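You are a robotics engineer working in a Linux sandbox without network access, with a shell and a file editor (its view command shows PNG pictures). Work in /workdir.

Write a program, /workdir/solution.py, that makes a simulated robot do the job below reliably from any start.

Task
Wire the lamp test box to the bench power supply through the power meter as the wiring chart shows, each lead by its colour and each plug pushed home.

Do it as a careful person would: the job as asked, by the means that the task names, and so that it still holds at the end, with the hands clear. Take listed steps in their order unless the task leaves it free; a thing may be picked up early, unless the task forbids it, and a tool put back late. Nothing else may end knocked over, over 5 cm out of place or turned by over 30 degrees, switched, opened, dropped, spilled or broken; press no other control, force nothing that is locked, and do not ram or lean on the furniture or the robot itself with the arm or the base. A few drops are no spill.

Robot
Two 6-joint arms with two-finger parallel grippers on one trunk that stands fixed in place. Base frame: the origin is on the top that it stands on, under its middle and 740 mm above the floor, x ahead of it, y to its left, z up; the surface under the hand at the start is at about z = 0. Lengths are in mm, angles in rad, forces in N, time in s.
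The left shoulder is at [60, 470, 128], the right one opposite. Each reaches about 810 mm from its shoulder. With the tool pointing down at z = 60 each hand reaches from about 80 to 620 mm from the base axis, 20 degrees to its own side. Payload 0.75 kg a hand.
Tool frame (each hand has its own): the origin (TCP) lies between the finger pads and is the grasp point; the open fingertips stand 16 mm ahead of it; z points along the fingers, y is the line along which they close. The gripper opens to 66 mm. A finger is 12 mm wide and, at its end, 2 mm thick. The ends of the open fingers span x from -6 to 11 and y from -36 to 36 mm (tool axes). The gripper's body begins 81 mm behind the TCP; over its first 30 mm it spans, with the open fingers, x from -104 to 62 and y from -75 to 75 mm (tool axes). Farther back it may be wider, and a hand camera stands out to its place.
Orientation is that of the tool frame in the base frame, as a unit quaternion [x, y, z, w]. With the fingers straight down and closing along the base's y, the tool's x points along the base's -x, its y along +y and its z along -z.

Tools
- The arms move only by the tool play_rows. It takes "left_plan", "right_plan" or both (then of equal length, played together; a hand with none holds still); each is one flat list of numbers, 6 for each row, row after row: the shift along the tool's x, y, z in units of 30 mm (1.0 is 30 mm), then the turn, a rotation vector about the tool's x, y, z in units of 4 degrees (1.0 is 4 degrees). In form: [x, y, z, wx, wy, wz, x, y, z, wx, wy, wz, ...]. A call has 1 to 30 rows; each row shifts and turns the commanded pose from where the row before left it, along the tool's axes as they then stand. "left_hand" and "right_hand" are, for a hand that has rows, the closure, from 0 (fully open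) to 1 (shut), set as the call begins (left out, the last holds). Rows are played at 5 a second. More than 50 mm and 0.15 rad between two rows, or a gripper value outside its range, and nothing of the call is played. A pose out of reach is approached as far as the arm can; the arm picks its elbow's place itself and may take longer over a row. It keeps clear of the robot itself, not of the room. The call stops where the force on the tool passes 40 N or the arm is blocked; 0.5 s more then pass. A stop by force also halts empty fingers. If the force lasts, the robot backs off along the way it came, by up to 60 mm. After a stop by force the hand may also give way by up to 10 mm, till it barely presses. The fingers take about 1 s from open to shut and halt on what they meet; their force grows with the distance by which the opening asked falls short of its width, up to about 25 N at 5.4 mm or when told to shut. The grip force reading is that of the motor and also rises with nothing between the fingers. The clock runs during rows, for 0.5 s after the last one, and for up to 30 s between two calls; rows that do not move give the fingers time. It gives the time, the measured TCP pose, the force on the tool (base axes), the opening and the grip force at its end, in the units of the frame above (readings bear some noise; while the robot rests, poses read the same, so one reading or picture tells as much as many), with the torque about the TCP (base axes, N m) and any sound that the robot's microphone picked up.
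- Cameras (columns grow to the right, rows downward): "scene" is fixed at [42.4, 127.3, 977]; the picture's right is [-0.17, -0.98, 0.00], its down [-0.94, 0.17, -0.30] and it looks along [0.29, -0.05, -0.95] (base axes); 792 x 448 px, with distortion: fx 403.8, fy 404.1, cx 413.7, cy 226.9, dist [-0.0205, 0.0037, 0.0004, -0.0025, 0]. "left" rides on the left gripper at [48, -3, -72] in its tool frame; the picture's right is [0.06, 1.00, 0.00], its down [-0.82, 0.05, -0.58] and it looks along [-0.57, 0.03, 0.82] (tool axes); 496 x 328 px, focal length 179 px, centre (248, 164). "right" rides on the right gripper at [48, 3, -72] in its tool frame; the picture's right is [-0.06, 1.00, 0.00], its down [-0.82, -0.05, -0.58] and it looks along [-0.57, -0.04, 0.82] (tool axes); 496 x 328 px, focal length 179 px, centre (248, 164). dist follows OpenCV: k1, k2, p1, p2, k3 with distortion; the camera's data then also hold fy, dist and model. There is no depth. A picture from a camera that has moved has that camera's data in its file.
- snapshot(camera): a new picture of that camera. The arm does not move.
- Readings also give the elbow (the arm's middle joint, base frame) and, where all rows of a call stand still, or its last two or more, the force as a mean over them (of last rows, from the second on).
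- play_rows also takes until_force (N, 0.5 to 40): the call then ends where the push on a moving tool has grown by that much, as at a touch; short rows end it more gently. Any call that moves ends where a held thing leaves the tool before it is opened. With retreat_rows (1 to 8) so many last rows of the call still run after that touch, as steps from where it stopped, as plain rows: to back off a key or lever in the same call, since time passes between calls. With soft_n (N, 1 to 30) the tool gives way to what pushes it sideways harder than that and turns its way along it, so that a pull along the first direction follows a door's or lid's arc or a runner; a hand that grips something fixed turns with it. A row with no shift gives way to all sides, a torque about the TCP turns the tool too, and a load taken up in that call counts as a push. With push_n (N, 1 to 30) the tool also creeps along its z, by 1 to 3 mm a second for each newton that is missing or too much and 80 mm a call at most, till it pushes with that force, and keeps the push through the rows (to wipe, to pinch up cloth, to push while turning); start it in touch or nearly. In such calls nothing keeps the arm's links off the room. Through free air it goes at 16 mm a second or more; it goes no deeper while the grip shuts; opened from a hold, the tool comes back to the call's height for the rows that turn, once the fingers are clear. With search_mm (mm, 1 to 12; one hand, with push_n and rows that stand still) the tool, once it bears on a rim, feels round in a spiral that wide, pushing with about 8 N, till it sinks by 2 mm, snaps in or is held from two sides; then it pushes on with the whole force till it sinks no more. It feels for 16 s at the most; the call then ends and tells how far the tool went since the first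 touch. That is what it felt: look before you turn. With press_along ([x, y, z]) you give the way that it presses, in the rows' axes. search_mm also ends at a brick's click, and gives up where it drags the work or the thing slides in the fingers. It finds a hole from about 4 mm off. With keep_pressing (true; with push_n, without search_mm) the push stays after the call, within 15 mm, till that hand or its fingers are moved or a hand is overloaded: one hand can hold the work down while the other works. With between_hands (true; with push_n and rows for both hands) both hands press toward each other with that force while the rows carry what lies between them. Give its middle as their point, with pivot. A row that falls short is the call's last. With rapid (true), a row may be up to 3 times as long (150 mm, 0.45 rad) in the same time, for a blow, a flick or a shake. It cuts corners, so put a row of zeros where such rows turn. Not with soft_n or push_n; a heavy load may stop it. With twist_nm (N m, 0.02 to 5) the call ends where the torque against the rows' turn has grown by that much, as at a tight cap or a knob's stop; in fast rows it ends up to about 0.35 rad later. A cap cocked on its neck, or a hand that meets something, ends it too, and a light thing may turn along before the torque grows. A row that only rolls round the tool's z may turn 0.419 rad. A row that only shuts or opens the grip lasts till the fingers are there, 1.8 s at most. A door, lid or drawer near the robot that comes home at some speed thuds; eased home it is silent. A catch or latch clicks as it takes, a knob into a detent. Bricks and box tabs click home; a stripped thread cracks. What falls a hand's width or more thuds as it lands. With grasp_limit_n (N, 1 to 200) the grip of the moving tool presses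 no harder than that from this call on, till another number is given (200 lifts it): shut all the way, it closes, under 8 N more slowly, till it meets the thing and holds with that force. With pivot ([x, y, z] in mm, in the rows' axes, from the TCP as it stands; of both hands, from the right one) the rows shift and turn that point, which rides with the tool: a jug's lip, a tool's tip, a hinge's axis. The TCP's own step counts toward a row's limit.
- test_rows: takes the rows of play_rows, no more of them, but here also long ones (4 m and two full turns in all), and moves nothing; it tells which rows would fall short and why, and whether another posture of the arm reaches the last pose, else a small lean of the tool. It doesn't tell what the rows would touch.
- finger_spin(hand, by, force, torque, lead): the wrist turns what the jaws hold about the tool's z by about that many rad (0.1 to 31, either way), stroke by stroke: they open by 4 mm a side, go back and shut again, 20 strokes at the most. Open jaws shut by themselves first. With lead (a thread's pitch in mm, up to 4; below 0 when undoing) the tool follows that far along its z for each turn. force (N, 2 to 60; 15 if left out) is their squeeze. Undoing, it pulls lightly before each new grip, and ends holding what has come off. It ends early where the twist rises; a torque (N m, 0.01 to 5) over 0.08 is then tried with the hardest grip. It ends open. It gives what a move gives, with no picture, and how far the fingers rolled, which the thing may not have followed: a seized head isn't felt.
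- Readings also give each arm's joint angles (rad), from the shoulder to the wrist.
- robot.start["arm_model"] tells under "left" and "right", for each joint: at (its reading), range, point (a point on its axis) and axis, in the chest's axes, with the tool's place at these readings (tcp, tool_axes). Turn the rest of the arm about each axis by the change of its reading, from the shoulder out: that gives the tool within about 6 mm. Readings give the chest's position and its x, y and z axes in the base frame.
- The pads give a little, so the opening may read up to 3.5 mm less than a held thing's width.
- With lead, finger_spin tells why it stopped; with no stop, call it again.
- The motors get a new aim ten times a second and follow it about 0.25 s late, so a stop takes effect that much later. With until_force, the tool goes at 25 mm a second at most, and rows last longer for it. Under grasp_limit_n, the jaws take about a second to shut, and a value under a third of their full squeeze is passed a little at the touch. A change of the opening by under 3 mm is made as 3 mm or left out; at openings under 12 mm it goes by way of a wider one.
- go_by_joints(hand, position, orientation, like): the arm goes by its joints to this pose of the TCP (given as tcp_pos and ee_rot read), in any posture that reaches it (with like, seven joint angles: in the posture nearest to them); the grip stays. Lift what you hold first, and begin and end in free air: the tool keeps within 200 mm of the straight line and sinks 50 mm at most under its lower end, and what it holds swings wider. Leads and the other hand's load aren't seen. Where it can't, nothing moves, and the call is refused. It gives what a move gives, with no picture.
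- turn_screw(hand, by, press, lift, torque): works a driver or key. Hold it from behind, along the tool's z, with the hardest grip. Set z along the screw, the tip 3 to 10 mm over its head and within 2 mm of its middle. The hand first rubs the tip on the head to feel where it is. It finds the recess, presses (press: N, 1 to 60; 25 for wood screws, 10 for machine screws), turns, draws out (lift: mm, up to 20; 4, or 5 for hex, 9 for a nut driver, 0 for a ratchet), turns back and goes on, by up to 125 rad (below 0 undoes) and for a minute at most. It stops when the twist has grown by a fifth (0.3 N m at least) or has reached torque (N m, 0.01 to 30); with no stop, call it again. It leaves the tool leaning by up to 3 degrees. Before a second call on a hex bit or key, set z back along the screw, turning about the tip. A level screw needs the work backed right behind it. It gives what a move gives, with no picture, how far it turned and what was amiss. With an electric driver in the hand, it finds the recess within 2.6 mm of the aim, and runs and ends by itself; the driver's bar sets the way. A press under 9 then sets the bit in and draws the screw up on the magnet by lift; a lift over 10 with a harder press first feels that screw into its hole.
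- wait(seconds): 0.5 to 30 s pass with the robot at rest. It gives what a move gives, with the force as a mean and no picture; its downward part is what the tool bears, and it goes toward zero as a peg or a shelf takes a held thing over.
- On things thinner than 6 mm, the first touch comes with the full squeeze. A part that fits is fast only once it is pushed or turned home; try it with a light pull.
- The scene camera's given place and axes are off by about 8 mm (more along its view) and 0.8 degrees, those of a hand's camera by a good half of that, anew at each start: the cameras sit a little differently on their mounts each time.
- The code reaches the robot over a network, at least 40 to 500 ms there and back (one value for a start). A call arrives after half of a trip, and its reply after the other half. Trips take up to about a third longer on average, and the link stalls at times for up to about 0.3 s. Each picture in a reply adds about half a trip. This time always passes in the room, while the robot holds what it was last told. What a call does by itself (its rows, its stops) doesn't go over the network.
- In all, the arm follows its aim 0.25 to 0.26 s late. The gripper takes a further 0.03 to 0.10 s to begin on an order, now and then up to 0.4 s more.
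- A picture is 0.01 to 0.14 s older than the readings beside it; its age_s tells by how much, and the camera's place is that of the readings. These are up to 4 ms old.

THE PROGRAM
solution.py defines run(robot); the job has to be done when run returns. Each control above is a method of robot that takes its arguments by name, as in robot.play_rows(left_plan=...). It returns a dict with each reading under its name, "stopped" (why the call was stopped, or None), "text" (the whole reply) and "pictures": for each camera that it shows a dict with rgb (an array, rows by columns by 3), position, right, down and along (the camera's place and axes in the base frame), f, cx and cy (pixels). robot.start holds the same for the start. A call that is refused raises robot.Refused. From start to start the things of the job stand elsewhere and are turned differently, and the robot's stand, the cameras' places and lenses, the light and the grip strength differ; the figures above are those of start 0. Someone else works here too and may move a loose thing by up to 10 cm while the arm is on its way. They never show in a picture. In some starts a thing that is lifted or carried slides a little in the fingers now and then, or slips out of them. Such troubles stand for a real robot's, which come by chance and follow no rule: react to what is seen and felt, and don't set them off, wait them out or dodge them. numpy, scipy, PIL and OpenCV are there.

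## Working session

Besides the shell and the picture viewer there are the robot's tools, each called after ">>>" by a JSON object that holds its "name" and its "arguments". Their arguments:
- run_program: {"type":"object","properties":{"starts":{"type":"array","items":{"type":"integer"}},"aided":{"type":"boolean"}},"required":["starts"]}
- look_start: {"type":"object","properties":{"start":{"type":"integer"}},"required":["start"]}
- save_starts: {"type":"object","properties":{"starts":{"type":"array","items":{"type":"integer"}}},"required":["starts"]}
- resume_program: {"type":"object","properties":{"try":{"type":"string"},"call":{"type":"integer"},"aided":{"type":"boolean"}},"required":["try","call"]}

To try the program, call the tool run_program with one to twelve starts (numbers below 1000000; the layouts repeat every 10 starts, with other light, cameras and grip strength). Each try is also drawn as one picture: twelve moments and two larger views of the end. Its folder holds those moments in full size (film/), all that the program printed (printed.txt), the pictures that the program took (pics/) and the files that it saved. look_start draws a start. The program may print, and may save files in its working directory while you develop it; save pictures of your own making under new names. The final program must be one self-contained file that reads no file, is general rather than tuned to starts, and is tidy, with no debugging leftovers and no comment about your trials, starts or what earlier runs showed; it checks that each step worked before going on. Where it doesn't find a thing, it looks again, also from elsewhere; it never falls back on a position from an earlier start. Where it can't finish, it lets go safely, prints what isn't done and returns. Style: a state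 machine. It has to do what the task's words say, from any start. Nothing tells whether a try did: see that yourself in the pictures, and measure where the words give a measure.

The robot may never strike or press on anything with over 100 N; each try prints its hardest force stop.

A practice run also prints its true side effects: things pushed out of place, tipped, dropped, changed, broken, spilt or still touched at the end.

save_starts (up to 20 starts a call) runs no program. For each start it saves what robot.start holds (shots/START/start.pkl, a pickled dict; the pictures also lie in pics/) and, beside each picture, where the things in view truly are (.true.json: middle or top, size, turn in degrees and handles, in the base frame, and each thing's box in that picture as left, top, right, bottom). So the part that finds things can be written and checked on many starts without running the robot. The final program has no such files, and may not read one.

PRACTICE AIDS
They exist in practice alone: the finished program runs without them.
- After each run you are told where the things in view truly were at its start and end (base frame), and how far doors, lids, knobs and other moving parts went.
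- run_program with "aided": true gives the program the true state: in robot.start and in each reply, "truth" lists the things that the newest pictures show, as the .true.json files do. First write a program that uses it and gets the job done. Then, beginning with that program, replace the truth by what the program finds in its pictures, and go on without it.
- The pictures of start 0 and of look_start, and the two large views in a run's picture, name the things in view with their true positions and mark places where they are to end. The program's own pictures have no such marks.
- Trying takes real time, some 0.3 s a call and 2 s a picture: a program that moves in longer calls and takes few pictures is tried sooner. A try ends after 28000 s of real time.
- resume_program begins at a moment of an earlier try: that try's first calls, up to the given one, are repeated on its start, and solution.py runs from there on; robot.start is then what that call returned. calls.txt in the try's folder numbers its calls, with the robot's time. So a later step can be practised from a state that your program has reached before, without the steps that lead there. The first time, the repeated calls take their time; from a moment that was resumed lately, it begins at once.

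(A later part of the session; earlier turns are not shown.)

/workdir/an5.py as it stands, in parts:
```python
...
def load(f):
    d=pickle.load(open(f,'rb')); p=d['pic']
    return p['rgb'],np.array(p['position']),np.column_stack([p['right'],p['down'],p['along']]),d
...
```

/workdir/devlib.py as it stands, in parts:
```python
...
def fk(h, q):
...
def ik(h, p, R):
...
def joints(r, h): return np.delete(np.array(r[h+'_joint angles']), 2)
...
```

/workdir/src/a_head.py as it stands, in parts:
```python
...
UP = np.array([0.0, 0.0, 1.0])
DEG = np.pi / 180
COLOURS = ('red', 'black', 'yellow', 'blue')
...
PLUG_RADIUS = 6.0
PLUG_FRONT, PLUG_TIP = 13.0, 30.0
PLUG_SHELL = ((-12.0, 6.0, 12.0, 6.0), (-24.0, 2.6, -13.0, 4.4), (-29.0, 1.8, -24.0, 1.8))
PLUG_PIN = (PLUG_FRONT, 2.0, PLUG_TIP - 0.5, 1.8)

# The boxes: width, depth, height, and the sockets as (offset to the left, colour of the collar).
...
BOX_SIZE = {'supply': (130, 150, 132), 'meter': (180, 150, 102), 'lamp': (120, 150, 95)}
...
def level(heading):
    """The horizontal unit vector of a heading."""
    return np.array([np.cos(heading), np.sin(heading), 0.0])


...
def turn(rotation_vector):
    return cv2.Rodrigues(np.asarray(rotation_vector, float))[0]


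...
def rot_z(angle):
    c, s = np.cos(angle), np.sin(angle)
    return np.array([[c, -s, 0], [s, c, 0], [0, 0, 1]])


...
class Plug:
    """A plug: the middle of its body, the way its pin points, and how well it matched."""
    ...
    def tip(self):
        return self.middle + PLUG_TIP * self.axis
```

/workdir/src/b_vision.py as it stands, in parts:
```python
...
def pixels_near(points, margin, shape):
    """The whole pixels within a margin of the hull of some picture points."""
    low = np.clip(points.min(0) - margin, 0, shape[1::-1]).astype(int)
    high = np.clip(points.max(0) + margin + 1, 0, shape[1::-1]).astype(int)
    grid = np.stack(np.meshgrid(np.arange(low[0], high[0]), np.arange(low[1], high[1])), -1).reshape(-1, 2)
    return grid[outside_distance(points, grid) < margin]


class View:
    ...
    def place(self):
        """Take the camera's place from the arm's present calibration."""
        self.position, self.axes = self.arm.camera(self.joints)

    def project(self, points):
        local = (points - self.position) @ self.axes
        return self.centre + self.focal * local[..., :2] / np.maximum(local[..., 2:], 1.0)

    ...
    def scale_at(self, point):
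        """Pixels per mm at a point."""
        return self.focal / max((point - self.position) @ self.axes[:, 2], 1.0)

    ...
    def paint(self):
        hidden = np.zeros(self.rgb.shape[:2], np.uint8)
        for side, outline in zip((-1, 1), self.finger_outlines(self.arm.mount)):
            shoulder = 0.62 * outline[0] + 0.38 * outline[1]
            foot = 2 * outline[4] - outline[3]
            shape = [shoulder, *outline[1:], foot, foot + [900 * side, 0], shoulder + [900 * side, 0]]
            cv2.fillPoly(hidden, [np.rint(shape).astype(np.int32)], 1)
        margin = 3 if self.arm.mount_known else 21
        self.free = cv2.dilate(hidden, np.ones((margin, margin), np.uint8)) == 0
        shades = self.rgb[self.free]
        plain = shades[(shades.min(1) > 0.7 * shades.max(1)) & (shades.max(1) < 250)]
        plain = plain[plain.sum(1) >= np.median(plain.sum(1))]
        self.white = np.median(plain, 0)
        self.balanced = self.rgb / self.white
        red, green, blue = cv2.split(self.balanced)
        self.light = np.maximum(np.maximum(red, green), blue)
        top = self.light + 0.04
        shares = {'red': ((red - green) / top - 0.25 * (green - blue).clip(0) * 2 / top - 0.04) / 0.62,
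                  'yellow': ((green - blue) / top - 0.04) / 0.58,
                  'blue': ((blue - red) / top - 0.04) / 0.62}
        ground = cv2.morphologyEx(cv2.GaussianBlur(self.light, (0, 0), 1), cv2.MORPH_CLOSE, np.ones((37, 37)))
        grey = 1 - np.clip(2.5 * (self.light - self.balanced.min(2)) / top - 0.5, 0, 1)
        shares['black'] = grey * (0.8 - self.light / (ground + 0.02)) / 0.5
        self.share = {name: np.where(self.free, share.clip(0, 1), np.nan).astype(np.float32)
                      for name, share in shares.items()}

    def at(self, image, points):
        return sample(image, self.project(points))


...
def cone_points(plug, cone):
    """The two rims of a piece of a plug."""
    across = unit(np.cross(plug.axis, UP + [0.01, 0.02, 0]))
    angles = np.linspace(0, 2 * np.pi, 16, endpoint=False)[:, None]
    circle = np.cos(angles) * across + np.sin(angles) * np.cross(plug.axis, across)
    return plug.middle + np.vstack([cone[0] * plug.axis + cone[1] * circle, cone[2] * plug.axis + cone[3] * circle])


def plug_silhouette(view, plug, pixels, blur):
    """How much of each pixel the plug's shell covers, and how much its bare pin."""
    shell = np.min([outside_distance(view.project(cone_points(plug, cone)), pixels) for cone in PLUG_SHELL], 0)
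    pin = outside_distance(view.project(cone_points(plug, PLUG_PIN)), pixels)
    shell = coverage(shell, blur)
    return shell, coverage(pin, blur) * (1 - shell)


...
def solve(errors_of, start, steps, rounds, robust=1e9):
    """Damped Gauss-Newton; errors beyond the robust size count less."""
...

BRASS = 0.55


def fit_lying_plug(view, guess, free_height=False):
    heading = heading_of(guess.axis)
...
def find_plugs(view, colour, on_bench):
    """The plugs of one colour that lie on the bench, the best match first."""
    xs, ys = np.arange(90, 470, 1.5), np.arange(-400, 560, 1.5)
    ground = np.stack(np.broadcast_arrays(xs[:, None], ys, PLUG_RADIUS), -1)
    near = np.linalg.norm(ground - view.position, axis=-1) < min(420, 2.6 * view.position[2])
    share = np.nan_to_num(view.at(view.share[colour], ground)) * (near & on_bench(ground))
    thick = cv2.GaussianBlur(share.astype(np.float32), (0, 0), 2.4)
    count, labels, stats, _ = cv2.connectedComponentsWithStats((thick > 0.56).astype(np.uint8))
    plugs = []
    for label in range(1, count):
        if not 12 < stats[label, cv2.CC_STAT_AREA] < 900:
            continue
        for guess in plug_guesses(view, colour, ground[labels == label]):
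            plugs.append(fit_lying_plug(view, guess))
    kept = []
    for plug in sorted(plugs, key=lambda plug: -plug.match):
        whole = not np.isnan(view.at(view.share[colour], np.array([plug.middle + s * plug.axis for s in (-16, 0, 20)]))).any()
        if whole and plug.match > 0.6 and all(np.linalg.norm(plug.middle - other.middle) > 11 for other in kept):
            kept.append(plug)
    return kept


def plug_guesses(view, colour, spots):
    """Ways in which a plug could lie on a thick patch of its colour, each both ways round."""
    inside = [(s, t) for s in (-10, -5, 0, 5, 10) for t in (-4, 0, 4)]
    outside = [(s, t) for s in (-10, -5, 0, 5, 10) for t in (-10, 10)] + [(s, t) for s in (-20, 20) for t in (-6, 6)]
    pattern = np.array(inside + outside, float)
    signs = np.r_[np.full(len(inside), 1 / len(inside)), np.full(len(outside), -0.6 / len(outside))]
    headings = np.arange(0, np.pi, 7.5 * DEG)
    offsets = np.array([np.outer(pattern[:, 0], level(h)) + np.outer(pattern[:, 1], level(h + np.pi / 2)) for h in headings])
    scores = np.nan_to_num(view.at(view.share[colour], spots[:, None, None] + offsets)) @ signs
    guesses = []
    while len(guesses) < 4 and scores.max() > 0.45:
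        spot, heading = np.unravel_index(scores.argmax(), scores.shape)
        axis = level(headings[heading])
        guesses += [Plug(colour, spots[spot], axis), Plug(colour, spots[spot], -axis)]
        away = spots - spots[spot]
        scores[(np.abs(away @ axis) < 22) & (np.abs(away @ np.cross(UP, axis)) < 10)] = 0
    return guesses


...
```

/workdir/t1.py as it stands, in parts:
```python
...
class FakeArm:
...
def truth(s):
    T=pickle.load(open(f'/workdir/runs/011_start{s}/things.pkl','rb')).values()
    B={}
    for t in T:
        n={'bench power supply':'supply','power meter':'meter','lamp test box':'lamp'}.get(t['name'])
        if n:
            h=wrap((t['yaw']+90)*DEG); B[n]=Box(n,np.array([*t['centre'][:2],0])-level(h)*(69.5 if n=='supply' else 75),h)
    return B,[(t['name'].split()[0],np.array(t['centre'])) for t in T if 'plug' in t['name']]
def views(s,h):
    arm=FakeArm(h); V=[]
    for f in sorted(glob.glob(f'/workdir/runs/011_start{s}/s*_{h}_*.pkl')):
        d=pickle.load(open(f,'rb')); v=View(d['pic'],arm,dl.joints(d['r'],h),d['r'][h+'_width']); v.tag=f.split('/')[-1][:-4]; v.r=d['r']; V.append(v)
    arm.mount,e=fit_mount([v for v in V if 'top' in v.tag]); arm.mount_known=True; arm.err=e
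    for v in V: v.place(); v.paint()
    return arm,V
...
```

```bash
cd /workdir && cat > t2.py <<'E'
from t1 import *
OUT=pickle.load(open('tmp/obs.pkl','rb'))
def pts(o):
    P=[s[5] for s in o['sock']]+[p[4]-3*p[2] for p in o['plug'] if p[3]>.85]; U=[s[2] for s in o['sock']]+[p[1] for p in o['plug'] if p[3]>.85]
    return np.array(P).reshape(-1,3),np.array(U).reshape(-1,2)
def pr(P,c,R,f=179.3): l=(P-c)@R; return np.array([247.5,163.5])+f*l[:,:2]/l[:,2:]
POSES={}
for (s,h),(mount,obs) in OUT.items():
    arm=FakeArm(h); arm.mount=mount; D=[(o['q'],*pts(o)) for o in obs if len(pts(o)[0]) and 'pre' not in o['tag']]
    def res(x,mode):
        out=[]
        for q,P,U in D:
            p,R,_=dl.fk(h,q+x[:6]*DEG*(mode&1)); 
            if mode&2: p=p+x[10:13]; R=turn(x[13:16]*DEG)@R
            if mode&4: p=p+R@x[10:13]; R=R@turn(x[13:16]*DEG)
            out.append((pr(P,p+R@mount,R@arm.mount_axes@turn(x[6:9]*DEG),179.3+x[9])-U).ravel())
        return np.concatenate(out+[x[:6]/10,x[6:9]/1,x[9:10]/5,x[10:]/20])
    line=f'{s:2d} {h[0]} n={sum(len(d[1]) for d in D):3d}'
    for mode in (0,2,4,5,3,1):
        r=least_squares(res,np.zeros(16),args=(mode,),loss='soft_l1'); line+=f' m{mode}:{np.median(np.abs(r.fun[:-16]))*1.48:.2f}'
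    print(line,r.x[:10].round(1))
    for o in obs:
        P,U=pts(o)
        if len(P)>=6 and len(o['sock'])>=2:
            p,R,_=dl.fk(h,o['q'])
            def f(x): R2=turn(x[3:]*DEG)@R; return (pr(P,p+x[:3]+R2@mount,R2@arm.mount_axes)-U).ravel()
            r=least_squares(f,np.zeros(6),loss='soft_l1'); POSES.setdefault((s,h),[]).append((o,r.x,np.median(np.abs(r.fun))*1.48))
for k in ((1,'left'),(3,'left'),(4,'right')):
    for o,x,e in POSES[k]: print(k,o['tag'][:4],dl.fk(k[1],o['q'])[0].round(),x.round(1),round(e,2))
E
python t2.py
```

```text
 1 l n= 68 m0:1.49 m2:1.00 m4:0.94 m5:0.49 m3:0.55 m1:0.51 [ 0.2 -0.4  0.5  0.3 -0.9 -0.7 -0.1  0.4  0.3  0.7]
 1 r n= 14 m0:3.56 m2:0.88 m4:1.85 m5:0.36 m3:0.34 m1:0.52 [ 0.4  0.9 -1.2 -3.   2.3  1.8  0.1  0.2 -0.2  0.3]
 3 l n= 62 m0:4.84 m2:2.28 m4:3.44 m5:0.72 m3:0.53 m1:0.75 [ 1.2 -0.7  0.9 -0.5 -2.7  0.9  0.7  0.5  0.4  0.1]
 3 r n=  7 m0:2.12 m2:0.33 m4:1.05 m5:0.28 m3:0.21 m1:0.34 [-1.  -0.2 -0.2  2.7  1.3 -0.1 -0.3  0.  -0.  -0.7]
 4 l n= 50 m0:2.92 m2:1.28 m4:2.58 m5:0.70 m3:0.59 m1:0.75 [-0.   0.3 -0.4 -1.3  1.4  0.9 -0.2 -0.2 -0.3  0. ]
 4 r n= 46 m0:3.54 m2:1.23 m4:3.49 m5:0.71 m3:0.64 m1:0.92 [ 0.3  0.9 -0.7 -2.3  1.4  0.   0.2  0.7  0.1 -0.1]
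 6 l n= 54 m0:1.69 m2:0.84 m4:1.74 m5:0.60 m3:0.53 m1:0.58 [-0.5 -0.2  0.3  1.3 -0.  -0.3 -0.2  0.1 -0.2 -0.5]
 6 r n=  7 m0:0.86 m2:0.85 m4:0.60 m5:0.17 m3:0.17 m1:0.44 [-0.  -2.   1.8  1.9 -2.2 -1.5  0.7  0.1  0.1 -0.3]
 9 l n= 59 m0:2.55 m2:1.28 m4:2.36 m5:1.04 m3:1.17 m1:1.00 [-0.6 -1.3  1.5  1.7 -0.9 -1.8 -0.2  0.6 -0.7  1.2]
 9 r n= 37 m0:2.60 m2:0.82 m4:1.92 m5:0.68 m3:0.54 m1:0.69 [-1.  -0.7  1.1  2.3 -0.4 -1.9  0.4 -0.2 -0.4  0.6]
12 l n= 57 m0:2.09 m2:1.23 m4:1.78 m5:0.53 m3:0.53 m1:0.57 [-0.6  0.5 -0.3  1.   1.2 -2.5 -0.7  0.  -0.   0. ]
12 r n= 31 m0:4.82 m2:1.25 m4:3.65 m5:0.62 m3:0.42 m1:0.56 [-0.6 -1.6  1.4  3.9 -1.9 -1.6  0.3 -0.4  0.1  1.1]
(1, 'left') s002 [337. 330. 199.] [-2.4 -4.1 -1.7  0.4 -1.  -0.2] 0.46
(1, 'left') s003 [339. 173. 199.] [-9.1  4.1 -0.8 -2.  -3.  -1. ] 0.41
(1, 'left') s004 [234. 170. 175.] [-5.4  1.1 -4.8 -1.  -2.  -1.1] 0.25
(1, 'left') s005 [233.  23. 177.] [-1.9  4.8  1.1 -1.9  0.1 -1.3] 0.38
(1, 'left') s006 [303.   1. 106.] [-1.8 -1.2 -0.1  0.3  0.3 -0.8] 0.2
(1, 'left') s007 [303. 120. 123.] [-3.5  0.7 -2.4 -0.4 -0.8 -1.3] 0.38
(1, 'left') s008 [290. 199. 126.] [-3.9 -3.7 -3.5  0.1 -2.7 -0. ] 0.38
(1, 'left') s009 [311. 279. 100.] [-2.3 -1.6 -3.1  0.1 -0.9 -0.9] 0.4
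(3, 'left') s002 [337. 330. 197.] [-0.4 -1.3 -2.6 -1.  -2.1 -0.2] 0.25
(3, 'left') s003 [340. 174. 197.] [-10.1  -6.1  -3.5  -0.9  -4.2   0.1] 0.44
(3, 'left') s006 [304.  -1. 109.] [ -8.4 -11.9   1.1  -1.4   0.8  -1.6] 0.1
(3, 'left') s007 [300. 118. 124.] [ -7.7 -10.1  -0.3  -2.1  -1.1  -1.4] 0.27
(3, 'left') s008 [290. 198. 129.] [ -5.3 -13.   -1.8   0.1  -2.5   0.2] 0.79
(4, 'right') s016 [230. -13. 180.] [ 3.1 -2.2 -4.4 -2.  -1.8  0.4] 0.5
(4, 'right') s017 [291. -30. 124.] [ 2.5 -1.3 -4.8 -1.6 -2.3  1. ] 0.23
(4, 'right') s018 [303. -90.  96.] [ 6.6 -1.5  2.3 -0.9 -0.4  1.7] 0.42
(4, 'right') s019 [288. -60. 131.] [ 4.  -2.3  0.1 -1.4 -2.   0.6] 0.43
```

```bash
cd /workdir && cat > t3.py <<'E'
from t1 import *
from scipy.sparse import lil_matrix
OUT=pickle.load(open('tmp/obs.pkl','rb'))
def pts(o):
    P=[s[5] for s in o['sock']]+[p[4]-3*p[2] for p in o['plug'] if p[3]>.85]; U=[s[2] for s in o['sock']]+[p[1] for p in o['plug'] if p[3]>.85]
    return np.array(P).reshape(-1,3),np.array(U).reshape(-1,2)
def pr(P,c,R,f=179.3): l=(P-c)@R; return np.array([247.5,163.5])+f*l[:,:2]/l[:,2:]
G=[]
for (s,h),(mount,obs) in OUT.items():
    D=[]
    for o in obs:
        P,U=pts(o)
        if len(P):
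            p,R,J=dl.fk(h,o['q']); F=np.array([0,0,-10.]); com=R@[-10,0,-110]
            tau=(J[:3].T@F+J[3:].T@np.cross(com,F))/1000
            r=o['r']; fr=J[:3].T@r[h+'_force']/1000+J[3:].T@r[h+'_moment']
            D.append((o['q'],P,U,tau,fr))
    G.append((s,h,mount,D,FakeArm(h).mount_axes))
n=len(G)
def res(x,use,t0):
    g=x[:24].reshape(4,6)*np.array(use)[:,None]; out=[]
    for k,(s,h,mount,D,MA) in enumerate(G):
        y=x[25+9*k:34+9*k]; MA=MA@turn(y[6:]*DEG)
        for q,P,U,tau,fr in D:
            dq=y[:6]+g[0]*tau+g[1]*np.tanh(tau/t0)+g[2]*np.tanh(fr/.2)
            p,R,_=dl.fk(h,q+dq*DEG)
            out.append((pr(P+[0,0,x[24]*(P[0,2]>20)*0],p+R@(mount+g[3,:3]),R@MA,179.3+g[3,3])-U).ravel())
    Y=x[25:].reshape(n,9)
    return np.concatenate(out+[(Y[:,:6]/4).ravel(),(Y[:,6:]/.7).ravel(),x[:25]/5])
for use,t0 in (((0,0,0,0),.1),((0,0,0,1),.1),((1,0,0,1),.1),((0,1,0,1),.05),((1,1,0,1),.05),((1,1,1,1),.05)):
    x=solve(lambda x:res(x,use,t0),np.zeros(25+9*n),np.full(25+9*n,.01),5,robust=1.5); e=res(x,use,t0)[:-(25+9*n)]
    print(use,'med %.2f  p90 %.2f'%(np.median(np.abs(e))*1.48,np.percentile(np.abs(e),90)),[list(map(float,r)) for r,u in zip(x[:24].reshape(4,6).round(2),use) if u])
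print(x[25:].reshape(n,9).round(1))
E
time python t3.py
```

```text
(0, 0, 0, 0) med 0.76  p90 1.57 []
(0, 0, 0, 1) med 0.75  p90 1.57 [[0.0, 0.01, 0.69, -0.39, 0.0, 0.0]]
(1, 0, 0, 1) med 0.76  p90 1.52 [[0.0, -0.01, -0.05, -0.01, -0.04, -0.39], [-0.07, 0.05, 0.47, -0.42, 0.0, 0.0]]
(0, 1, 0, 1) med 0.75  p90 1.56 [[0.0, -0.23, 0.22, -0.02, -0.03, -1.18], [0.1, 0.04, 0.63, -0.44, 0.0, 0.0]]
(1, 1, 0, 1) med 0.75  p90 1.58 [[0.0, -0.01, -0.07, 0.04, 0.16, -0.06], [0.0, -0.17, 0.37, -0.02, -0.05, -1.18], [-0.08, 0.08, 0.55, -0.47, 0.0, 0.0]]
(1, 1, 1, 1) med 0.76  p90 1.59 [[0.0, -0.01, -0.07, 0.08, 0.15, -0.03], [0.0, -0.19, 0.39, -0.04, -0.05, -0.53], [0.0, -0.02, -0.0, 0.03, 0.0, -0.09], [-0.03, 0.09, 0.55, -0.4, 0.0, 0.0]]
[[ 0.1  0.   0.2  0.3 -0.7 -0.2 -0.2 -0.   0.7]
 [ 0.5  0.9 -1.2 -2.8  2.1  2.  -0.1 -0.2 -0.5]
 [ 1.2 -0.6  0.8 -0.6 -2.7  2.1  0.5 -0.1  1.4]
 [-1.1 -0.1 -0.   2.4  1.  -0.1 -0.   0.3  0.2]
 [-0.   0.6 -0.8 -1.3  1.4  0.8 -0.2 -0.1 -0.2]
 [ 0.3  0.9 -0.7 -2.2  1.1 -0.7 -0.   0.1  0.6]
 [-0.5 -0.2  0.2  1.3 -0.2 -0.  -0.   0.1  0.1]
 [ 0.1 -1.6  1.5  1.9 -2.2 -1.3  0.4  0.1  0. ]
 [-0.6  0.1 -0.1  1.6  0.4 -1.4 -0.3  0.3 -0.5]
 [-1.  -0.2  0.6  2.2 -0.1 -1.6  0.3  0.1 -0.5]
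 [-0.7  0.7 -0.5  1.   1.  -2.7 -0.3  0.2 -0.1]
 [-0.7 -1.   0.8  3.9 -1.5 -1.2  0.2 -0.  -0.2]]
real	0m38.243s
user	0m41.312s
sys	0m0.084s
```

```bash
cd /workdir
cat > t4.py <<'E'
from t1 import *
import t1
CAL=dict(zip([(s,h) for s in (1,3,4,6,9,12) for h in ('left','right')],np.array([[0.1,0,0.2,0.3,-0.7,-0.2,-0.2,0,0.7],[0.5,0.9,-1.2,-2.8,2.1,2,-0.1,-0.2,-0.5],[1.2,-0.6,0.8,-0.6,-2.7,2.1,0.5,-0.1,1.4],[-1.1,-0.1,0,2.4,1,-0.1,0,0.3,0.2],[0,0.6,-0.8,-1.3,1.4,0.8,-0.2,-0.1,-0.2],[0.3,0.9,-0.7,-2.2,1.1,-0.7,0,0.1,0.6],[-0.5,-0.2,0.2,1.3,-0.2,0,0,0.1,0.1],[0.1,-1.6,1.5,1.9,-2.2,-1.3,0.4,0.1,0],[-0.6,0.1,-0.1,1.6,0.4,-1.4,-0.3,0.3,-0.5],[-1,-0.2,0.6,2.2,-0.1,-1.6,0.3,0.1,-0.5],[-0.7,0.7,-0.5,1,1,-2.7,-0.3,0.2,-0.1],[-0.7,-1,0.8,3.9,-1.5,-1.2,0.2,0,-0.2]])))
def cviews(s,h):
    arm,V=views(s,h); arm.dq=CAL[s,h][:6]*DEG; MA=arm.mount_axes@turn(CAL[s,h][6:]*DEG)
    def camera(q): p,R,_=dl.fk(h,q+arm.dq); return p+R@arm.mount,R@MA
    arm.camera=camera
    for v in V: v.place()
    return V
def show(v):
    S={k:np.nan_to_num(x) for k,x in v.share.items()}
    im=np.dstack([S['blue']+S['black'],S['yellow']+S['black'],S['red']+S['yellow']+S['black']]); im[~v.free]=.2
    return np.vstack([v.rgb[:200,:,::-1],im[:200].clip(0,1)*255]).astype(np.uint8)
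if __name__=='__main__':
    ims=[show(cviews(s,h)[k]) for s,h,k in ((1,'left',2),(3,'left',5),(4,'left',10),(6,'left',1),(6,'right',3),(9,'right',4),(12,'right',-1),(6,'left',12))]
    cv2.imwrite('tmp/a.png',np.vstack([np.hstack(ims[:4]),np.hstack(ims[4:])]))
E
python t4.py
```

```text
(no output)
```

View /workdir/tmp/a.png

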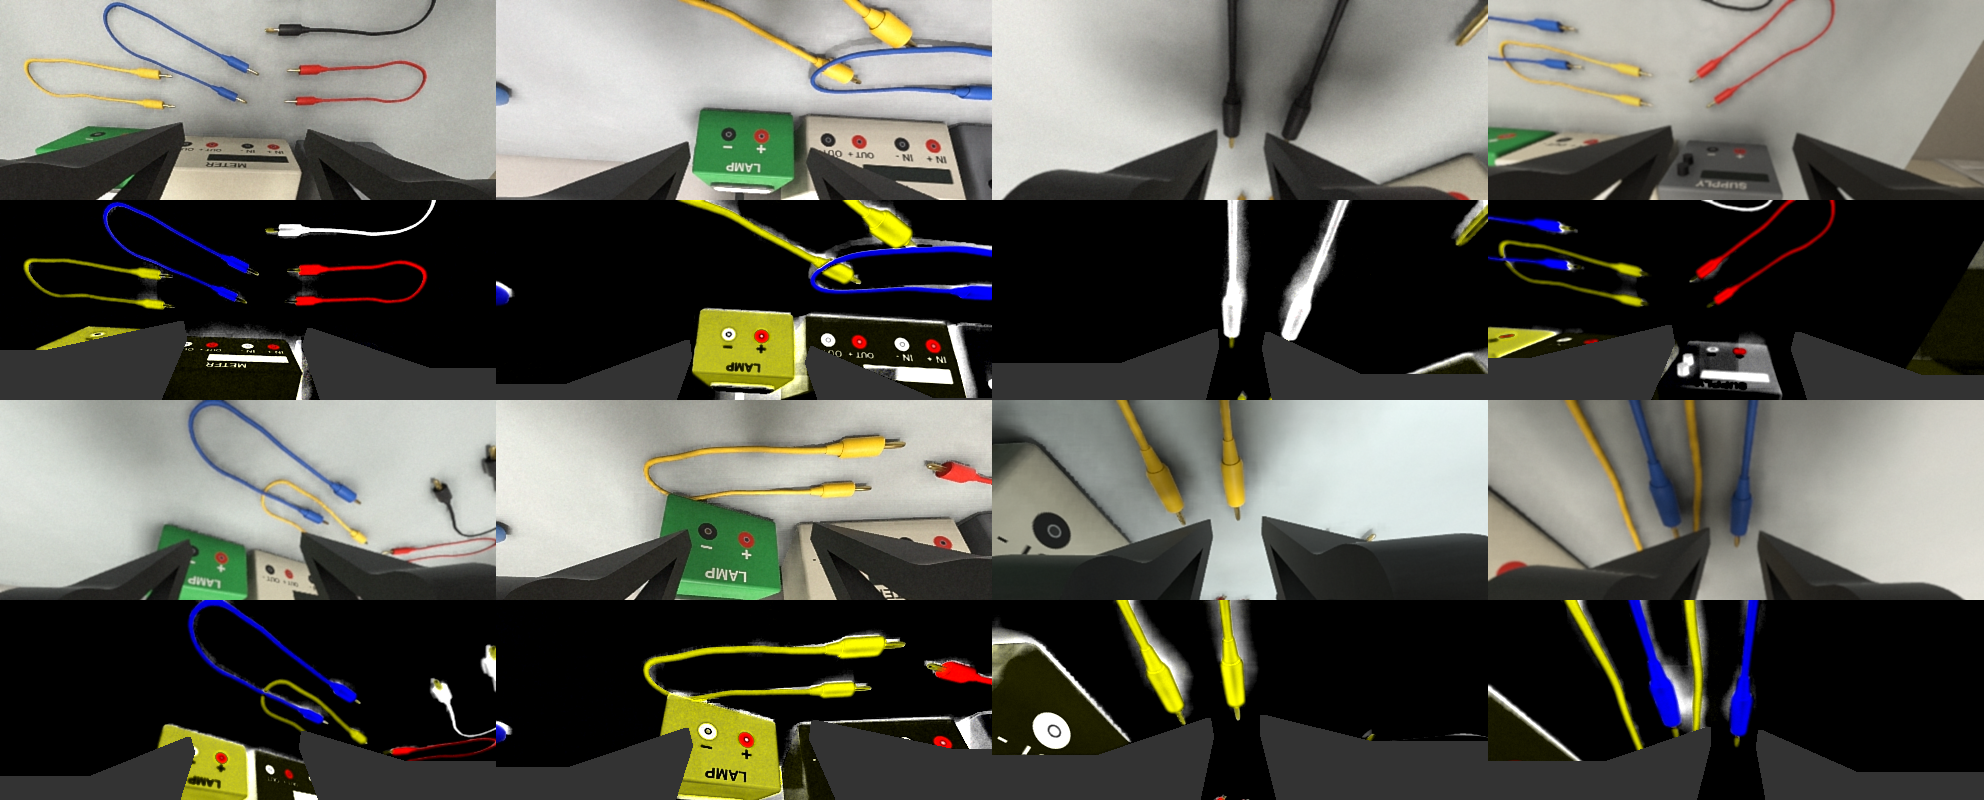

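```bash
cd /workdir && python - <<'E'
import re
s=open('src/b_vision.py').read()
s=s.replace("'yellow': ((green - blue) / top - 0.04) / 0.58,","'yellow': ((np.minimum(red, green) - blue) / top - 0.04) / 0.58,")
s=s.replace("grey * (0.8 - self.light / (ground + 0.02)) / 0.5","grey * (0.66 - self.light / (ground + 0.02)) / 0.32")
open('src/b_vision.py','w').write(s)
E
cat > t5.py <<'E'
from t4 import *
import t1
D=[]
for s in (1,3,4,6,9,12):
    B,P=truth(s)
    for h in ('left','right'):
        for v in cviews(s,h):
            for col in ('red','blue'):
                for p in find_plugs(v,col,lambda g:g[...,0]<400):
                    way=p.axis[1]*(1 if col in('yellow','blue') else -1)
                    c=min((c for n,c in P if n==col),key=lambda c:np.linalg.norm(c-p.middle))
                    if way>0 and p.match>.8 and v.scale_at(p.middle)>1.0: D.append((v,p,c))
print(len(D))
def setshape(x):
    t1.PLUG_SHELL=((-x[0],x[1],x[0],x[1]),(-x[2],x[3],-x[0],x[4]),(-x[2]-5,x[5],-x[2],x[5])); t1.PLUG_PIN=(x[0],x[7],x[6],x[8])
x=np.array([12,6,24,2.6,4.4,1.8,29.5,2,1.8])
for it in range(4):
    setshape(x); D=[(v,fit_lying_plug(v,p),c) for v,p,c in D]; E=[]
    for v,p,c in D:
        px=pixels_near(v.project(cone_points(p,(-27,5.,35,5.))),3*v.scale_at(p.middle)+2,v.light.shape); px=px[v.free[px[:,1],px[:,0]]]
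        E.append((v,p,px,v.share[p.colour][px[:,1],px[:,0]],v.share['yellow'][px[:,1],px[:,0]]))
    def res(x):
        setshape(x); o=[]
        for v,p,px,own,br in E:
            sh,pin=plug_silhouette(v,p,px,1.); o+=[(sh-own)*(1-pin),BRASS*pin-np.minimum(br,BRASS)]
        return np.concatenate(o)
    x=solve(res,x,np.full(9,.03),3,robust=.35); print(x.round(2),np.percentile([p.match for v,p,c in D],[0,10,50]).round(2))
print('centre ahead of body middle',np.median([(c-p.middle)@p.axis for v,p,c in D]),'lateral sd',np.std([(c-p.middle)@np.cross(UP,p.axis) for v,p,c in D]))
print('brass',np.percentile([np.median(br[plug_silhouette(v,p,px,1.)[1]>.8]) for v,p,px,own,br in E if (plug_silhouette(v,p,px,1.)[1]>.8).any()],[5,50,95]))
E
time python t5.py
```

```text
91
[12.38  5.83 24.99  2.13  4.56  1.86 29.03  1.72  1.34] [0.9  0.94 0.98]
[12.49  5.82 26.14  1.85  4.54  1.85 28.88  1.61  1.35] [0.93 0.96 1.  ]
[12.53  5.82 27.17  1.66  4.52  1.85 28.79  1.57  1.37] [0.94 0.97 1.01]
[12.51  5.82 27.89  1.57  4.54  1.86 28.68  1.57  1.38] [0.95 0.98 1.02]
centre ahead of body middle 2.5658074095211503 lateral sd 1.0699398063071024
brass [0.22699979 0.42387265 0.51732945]
real	1m3.397s
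user	1m6.957s
sys	0m1.122s
```

```bash
cd /workdir && python - <<'E'
s=open('src/a_head.py').read()
s=s.replace("""PLUG_FRONT, PLUG_TIP = 13.0, 30.0
PLUG_SHELL = ((-12.0, 6.0, 12.0, 6.0), (-24.0, 2.6, -13.0, 4.4), (-29.0, 1.8, -24.0, 1.8))
PLUG_PIN = (PLUG_FRONT, 2.0, PLUG_TIP - 0.5, 1.8)
""","""PLUG_FRONT, PLUG_TIP, PLUG_TAIL = 12.5, 29.5, -24.5
PLUG_SHELL = ((-12.5, 5.85, PLUG_FRONT, 5.85), (PLUG_TAIL, 2.4, -12.5, 4.55), (-29.0, 1.85, PLUG_TAIL, 1.85))
PLUG_PIN = (PLUG_FRONT, 1.9, PLUG_TIP - 0.5, 1.5)
BRASS = 0.42  # how yellow a pin looks, next to yellow plastic
""")
open('src/a_head.py','w').write(s)
s=open('src/b_vision.py').read()
s=s.replace("BRASS = 0.55\n\n\n","")
s=s.replace("""            plugs.append(fit_lying_plug(view, guess))
    kept = []
    for plug in sorted(plugs, key=lambda plug: -plug.match):""","""            plugs.append(fit_lying_plug(view, guess))
    kept = []
    for plug in sorted(plugs, key=lambda plug: -plug.match - 0.3 * cable_behind(view, plug)):""")
s=s.replace('''def plug_guesses(''','''def cable_behind(view, plug):
    """From -1 to 1, how much more a cable leaves the plug's tail than its tip."""
    found = []
    for start, way in ((PLUG_TAIL, -1), (PLUG_TIP - 4, 1)):
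        fans = np.array([way * rot_z(bend * DEG) @ plug.axis for bend in range(-40, 41, 4)])
        spots = plug.middle + start * plug.axis - 2 * UP + fans[:, None] * np.arange(9, 28, 3)[:, None]
        shares = view.at(view.share[plug.colour], spots)
        found.append(np.where(np.isnan(shares), 0.3, shares).mean(1).max())
    return found[0] - found[1]


def plug_guesses(''')
s=s.replace("plug.match > 0.6 and","plug.match > 0.7 and")
open('src/b_vision.py','w').write(s)
E
cat > t6.py <<'E'
from t4 import *
bad=[];good=[];miss=[]
for s in (1,3,4,6,9,12):
    B,P=truth(s)
    def on_bench(g):
        ok=np.ones(g.shape[:-1],bool)
        for b in B.values():
            l=(g-b.foot)@rot_z(b.heading); ok&=~((l[...,0]>-5)&(np.abs(l[...,1])<BOX_SIZE[b.name][0]/2+25))
        return ok
    for h in ('left','right'):
        for v in cviews(s,h):
            if 'pre' in v.tag: continue
            for col in COLOURS:
                F=find_plugs(v,col,on_bench)
                for p in F:
                    way=p.axis[1]*(1 if col in('yellow','blue') else -1)
                    c=min((c for n,c in P if n==col),key=lambda c:np.linalg.norm(c-p.middle)); d=np.linalg.norm(c-p.middle-2.5*p.axis)
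                    (good if way>0 and d<7 else bad).append((s,v,p,d,way,cable_behind(v,p)))
                for n,c in P:
                    if n==col and np.linalg.norm(c-v.position)<min(400,2.4*v.position[2]) and np.isfinite(v.at(v.share[col],c+np.array([[0,-30,0],[0,30,0],[15,0,0],[-15,0,0]]))).all() and all(np.linalg.norm(p.middle-c)>12 for p in F): miss.append((s,v,Plug(col,c,level(1.57)),0,0,0))
print(len(good),len(bad),len(miss),'match',np.percentile([g[2].match for g in good],[0,2,10,50]).round(2),'err',np.percentile([g[3] for g in good],[50,90,99]).round(1),'cable',np.percentile([g[5] for g in good],[0,2,10,50]).round(2))
ims=[]
for s,v,p,d,way,cb in (bad+miss)[:32]:
    u=v.project(p.middle); M=np.array([[3,0,120-3*u[0]],[0,3,100-3*u[1]]]); im=cv2.warpAffine(v.rgb[:,:,::-1].astype(np.uint8),M,(240,200),flags=cv2.INTER_CUBIC)
    a,b=[tuple(((v.project(q)-u)*3+[120,100]).astype(int).tolist()) for q in (p.middle,p.tip)]; cv2.arrowedLine(im,a,b,(0,255,0),1)
    cv2.putText(im,f'{s} {v.tag[:6]} {p.colour} {p.match:.2f} d{d:.0f} c{cb:.1f}',(2,14),0,.45,(255,0,255),1); ims.append(im)
while len(ims)%8: ims.append(ims[0]*0)
cv2.imwrite('tmp/a.png',np.vstack([np.hstack(ims[i:i+8]) for i in range(0,len(ims),8)]))
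E
time python t6.py
```

```text
338 12 1 match [0.71 0.76 0.81 0.91] err [1.7 3.8 6. ] cable [0.13 0.29 0.44 0.73]
real	0m49.840s
user	0m50.940s
sys	0m1.126s
```

View /workdir/tmp/a.png

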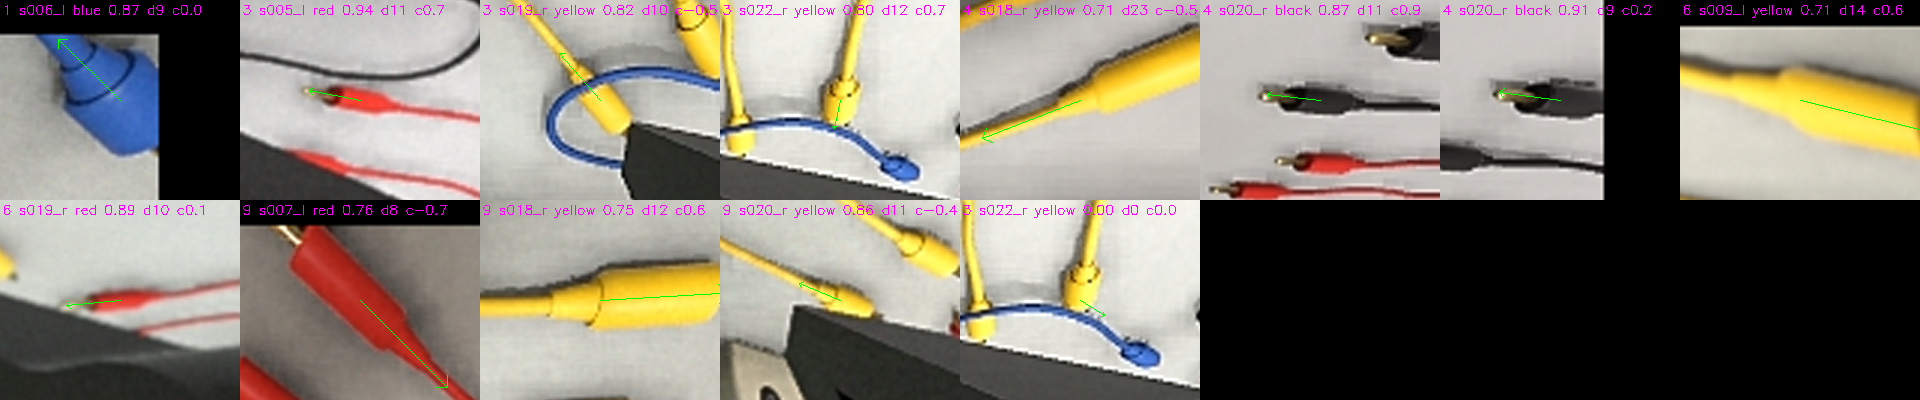

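```bash
cd /workdir && python - <<'E'
s=open('src/b_vision.py').read()
old=s[s.index("    kept = []\n    for plug in sorted(plugs"):s.index("def cable_behind")]
new='''    kept = []
    for plug in sorted(plugs, key=lambda plug: -plug.match - 0.3 * cable_behind(view, plug)):
        if all(np.linalg.norm(plug.middle - other.middle) > 11 and
               abs((plug.middle - other.middle) @ np.cross(UP, other.axis)) + 0.2 * np.linalg.norm(plug.middle - other.middle) > 8
               for other in kept):
            kept.append(plug)
    return [plug for plug in kept if plug.match > 0.72 and cable_behind(view, plug) > 0 and
            np.isfinite(view.at(view.share[colour], plug.middle + np.outer([-26, 0, 24], plug.axis))).all()]


'''
open('src/b_vision.py','w').write(s.replace(old,new))
import sys; sys.path.insert(0,'/workdir')
from devlib import *
for st in (0,7):
    rec=pickle.load(open(f'runs/006_start{st}/rec.pkl','rb'))
    if st==0: print(len(rec),[type(x) for x in rec[0]])
E
cat an3.py | head -30
```

```text
96 [<class 'str'>, <class 'dict'>, <class 'dict'>]
import sys; sys.path.insert(0,'/workdir')
from devlib import *
np.set_printoptions(precision=1)
rec=pickle.load(open(f'/workdir/runs/006_start0/rec.pkl','rb'))
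h='left'; prev=None
for i,(tag,cmd,r) in enumerate(rec[32:64]):
    qc=ik(h,*cmd[h]); q=joints(r,h); p,R,J=fk(h,q); J[:3]/=1000
    F=r.get(h+'_mean force',r[h+'_force']); tau=-J.T@np.r_[F,r[h+'_moment']]
    pm,Rm=pose(r,h)
    if prev is not None: print(tag,'dqc',((qc-prev[0])*1000).round(),'dq',((q-prev[1])*1000).round(),'e',((qc-q)*1000).round(),'tau',tau.round(1),'perr',pm-cmd[h][0])
    prev=qc,q
```

```bash
cd /workdir && python - <<'E'
import sys; sys.path.insert(0,'/workdir')
from devlib import *
np.set_printoptions(precision=1)
for st in (0,7):
    rec=pickle.load(open(f'runs/006_start{st}/rec.pkl','rb'))
    for h in ('left','right'):
        E=[];D=[];T=[];prev=None
        for tag,cmd,r in rec:
            qc=ik(h,*cmd[h]); q=joints(r,h); p,R,J=fk(h,q); J[:3]/=1000
            tau=-J.T@np.r_[r.get(h+'_mean force',r[h+'_force']),r[h+'_moment']]
            if prev is not None: E.append((qc-q)*1e3); D.append((q-prev)*1e3); T.append(tau)
            prev=q
        E,D,T=map(np.array,(E,D,T))
        f=lambda sg,X,fn:np.array([fn(X[sg*D[:,j]>2,j]) if (sg*D[:,j]>2).sum()>1 else np.nan for j in range(6)])
        print(st,h,'lag+',f(1,E,np.median),'sd',f(1,E,np.std),'lag-',f(-1,E,np.median),'sd',f(-1,E,np.std))
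        print('      tau+',f(1,T,np.median),'tau-',f(-1,T,np.median),'K',np.array([np.polyfit(E[:,j]/1e3,T[:,j],1)[0] for j in range(6)]),'res',np.array([np.std(T[:,j]-np.polyval(np.polyfit(E[:,j],T[:,j],1),E[:,j])) for j in range(6)]).round(2).tolist())
E
```

```text
0 left lag+ [ 4.4  4.3 12.1  6.4 -2.4  3.2] sd [2.8 5.5 3.7 4.3 4.1 6.2] lag- [ -2.  -12.4  -6.4   2.5  -6.2  -0.8] sd [2.  5.  3.4 4.6 4.2 4.7]
      tau+ [ 0.1  0.5  1.3 -0.   0.1  0. ] tau- [-0.1 -0.2 -1.8  0.   0.2 -0. ] K [ 19.9  45.9 161.1  10.2   0.3   2.6] res [0.32, 0.65, 0.65, 0.22, 0.76, 0.06]
0 right lag+ [1.  8.8 2.7 4.9 1.7 1.5] sd [2.5 5.8 4.2 3.1 4.  3.8] lag- [ -3.8 -12.6  -8.4   0.6   0.8  -7.6] sd [2.7 5.9 5.  3.  4.5 4.1]
      tau+ [0.1 0.6 1.3 0.  0.2 0.1] tau- [-0.2 -0.6 -1.   0.   0.  -0.1] K [ 43.1  46.3 138.2  13.5  32.1   9.5] res [0.45, 0.66, 1.06, 0.22, 0.97, 0.06]
7 left lag+ [5.  3.  8.1 9.6 0.1 1.8] sd [5.  4.1 2.8 4.8 4.6 5.4] lag- [-5.4 -9.9 -8.   7.  -3.  -4.4] sd [2.8 5.6 3.8 3.1 4.5 3.5]
      tau+ [ 0.1  0.4  1.3 -0.   0.2  0. ] tau- [-0.2 -0.3 -1.4  0.   0.1 -0.1] K [ 20.   41.5 154.9   6.4  23.1   5.7] res [0.31, 0.63, 0.77, 0.22, 0.75, 0.06]
7 right lag+ [3.5 9.8 3.7 4.  3.2 2.5] sd [1.9 3.6 5.2 3.7 4.6 4.3] lag- [ -4.2  -8.3 -11.7  -1.5   0.3  -5.7] sd [3.1 7.1 5.5 3.2 3.2 4.6]
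      tau+ [0.  0.5 1.6 0.  0.3 0.1] tau- [-0.2 -0.5 -1.7 -0.   0.2 -0.1] K [ 20.6  42.2 148.1  -5.7   7.4   7. ] res [0.44, 0.78, 1.0, 0.22, 1.05, 0.06]
```

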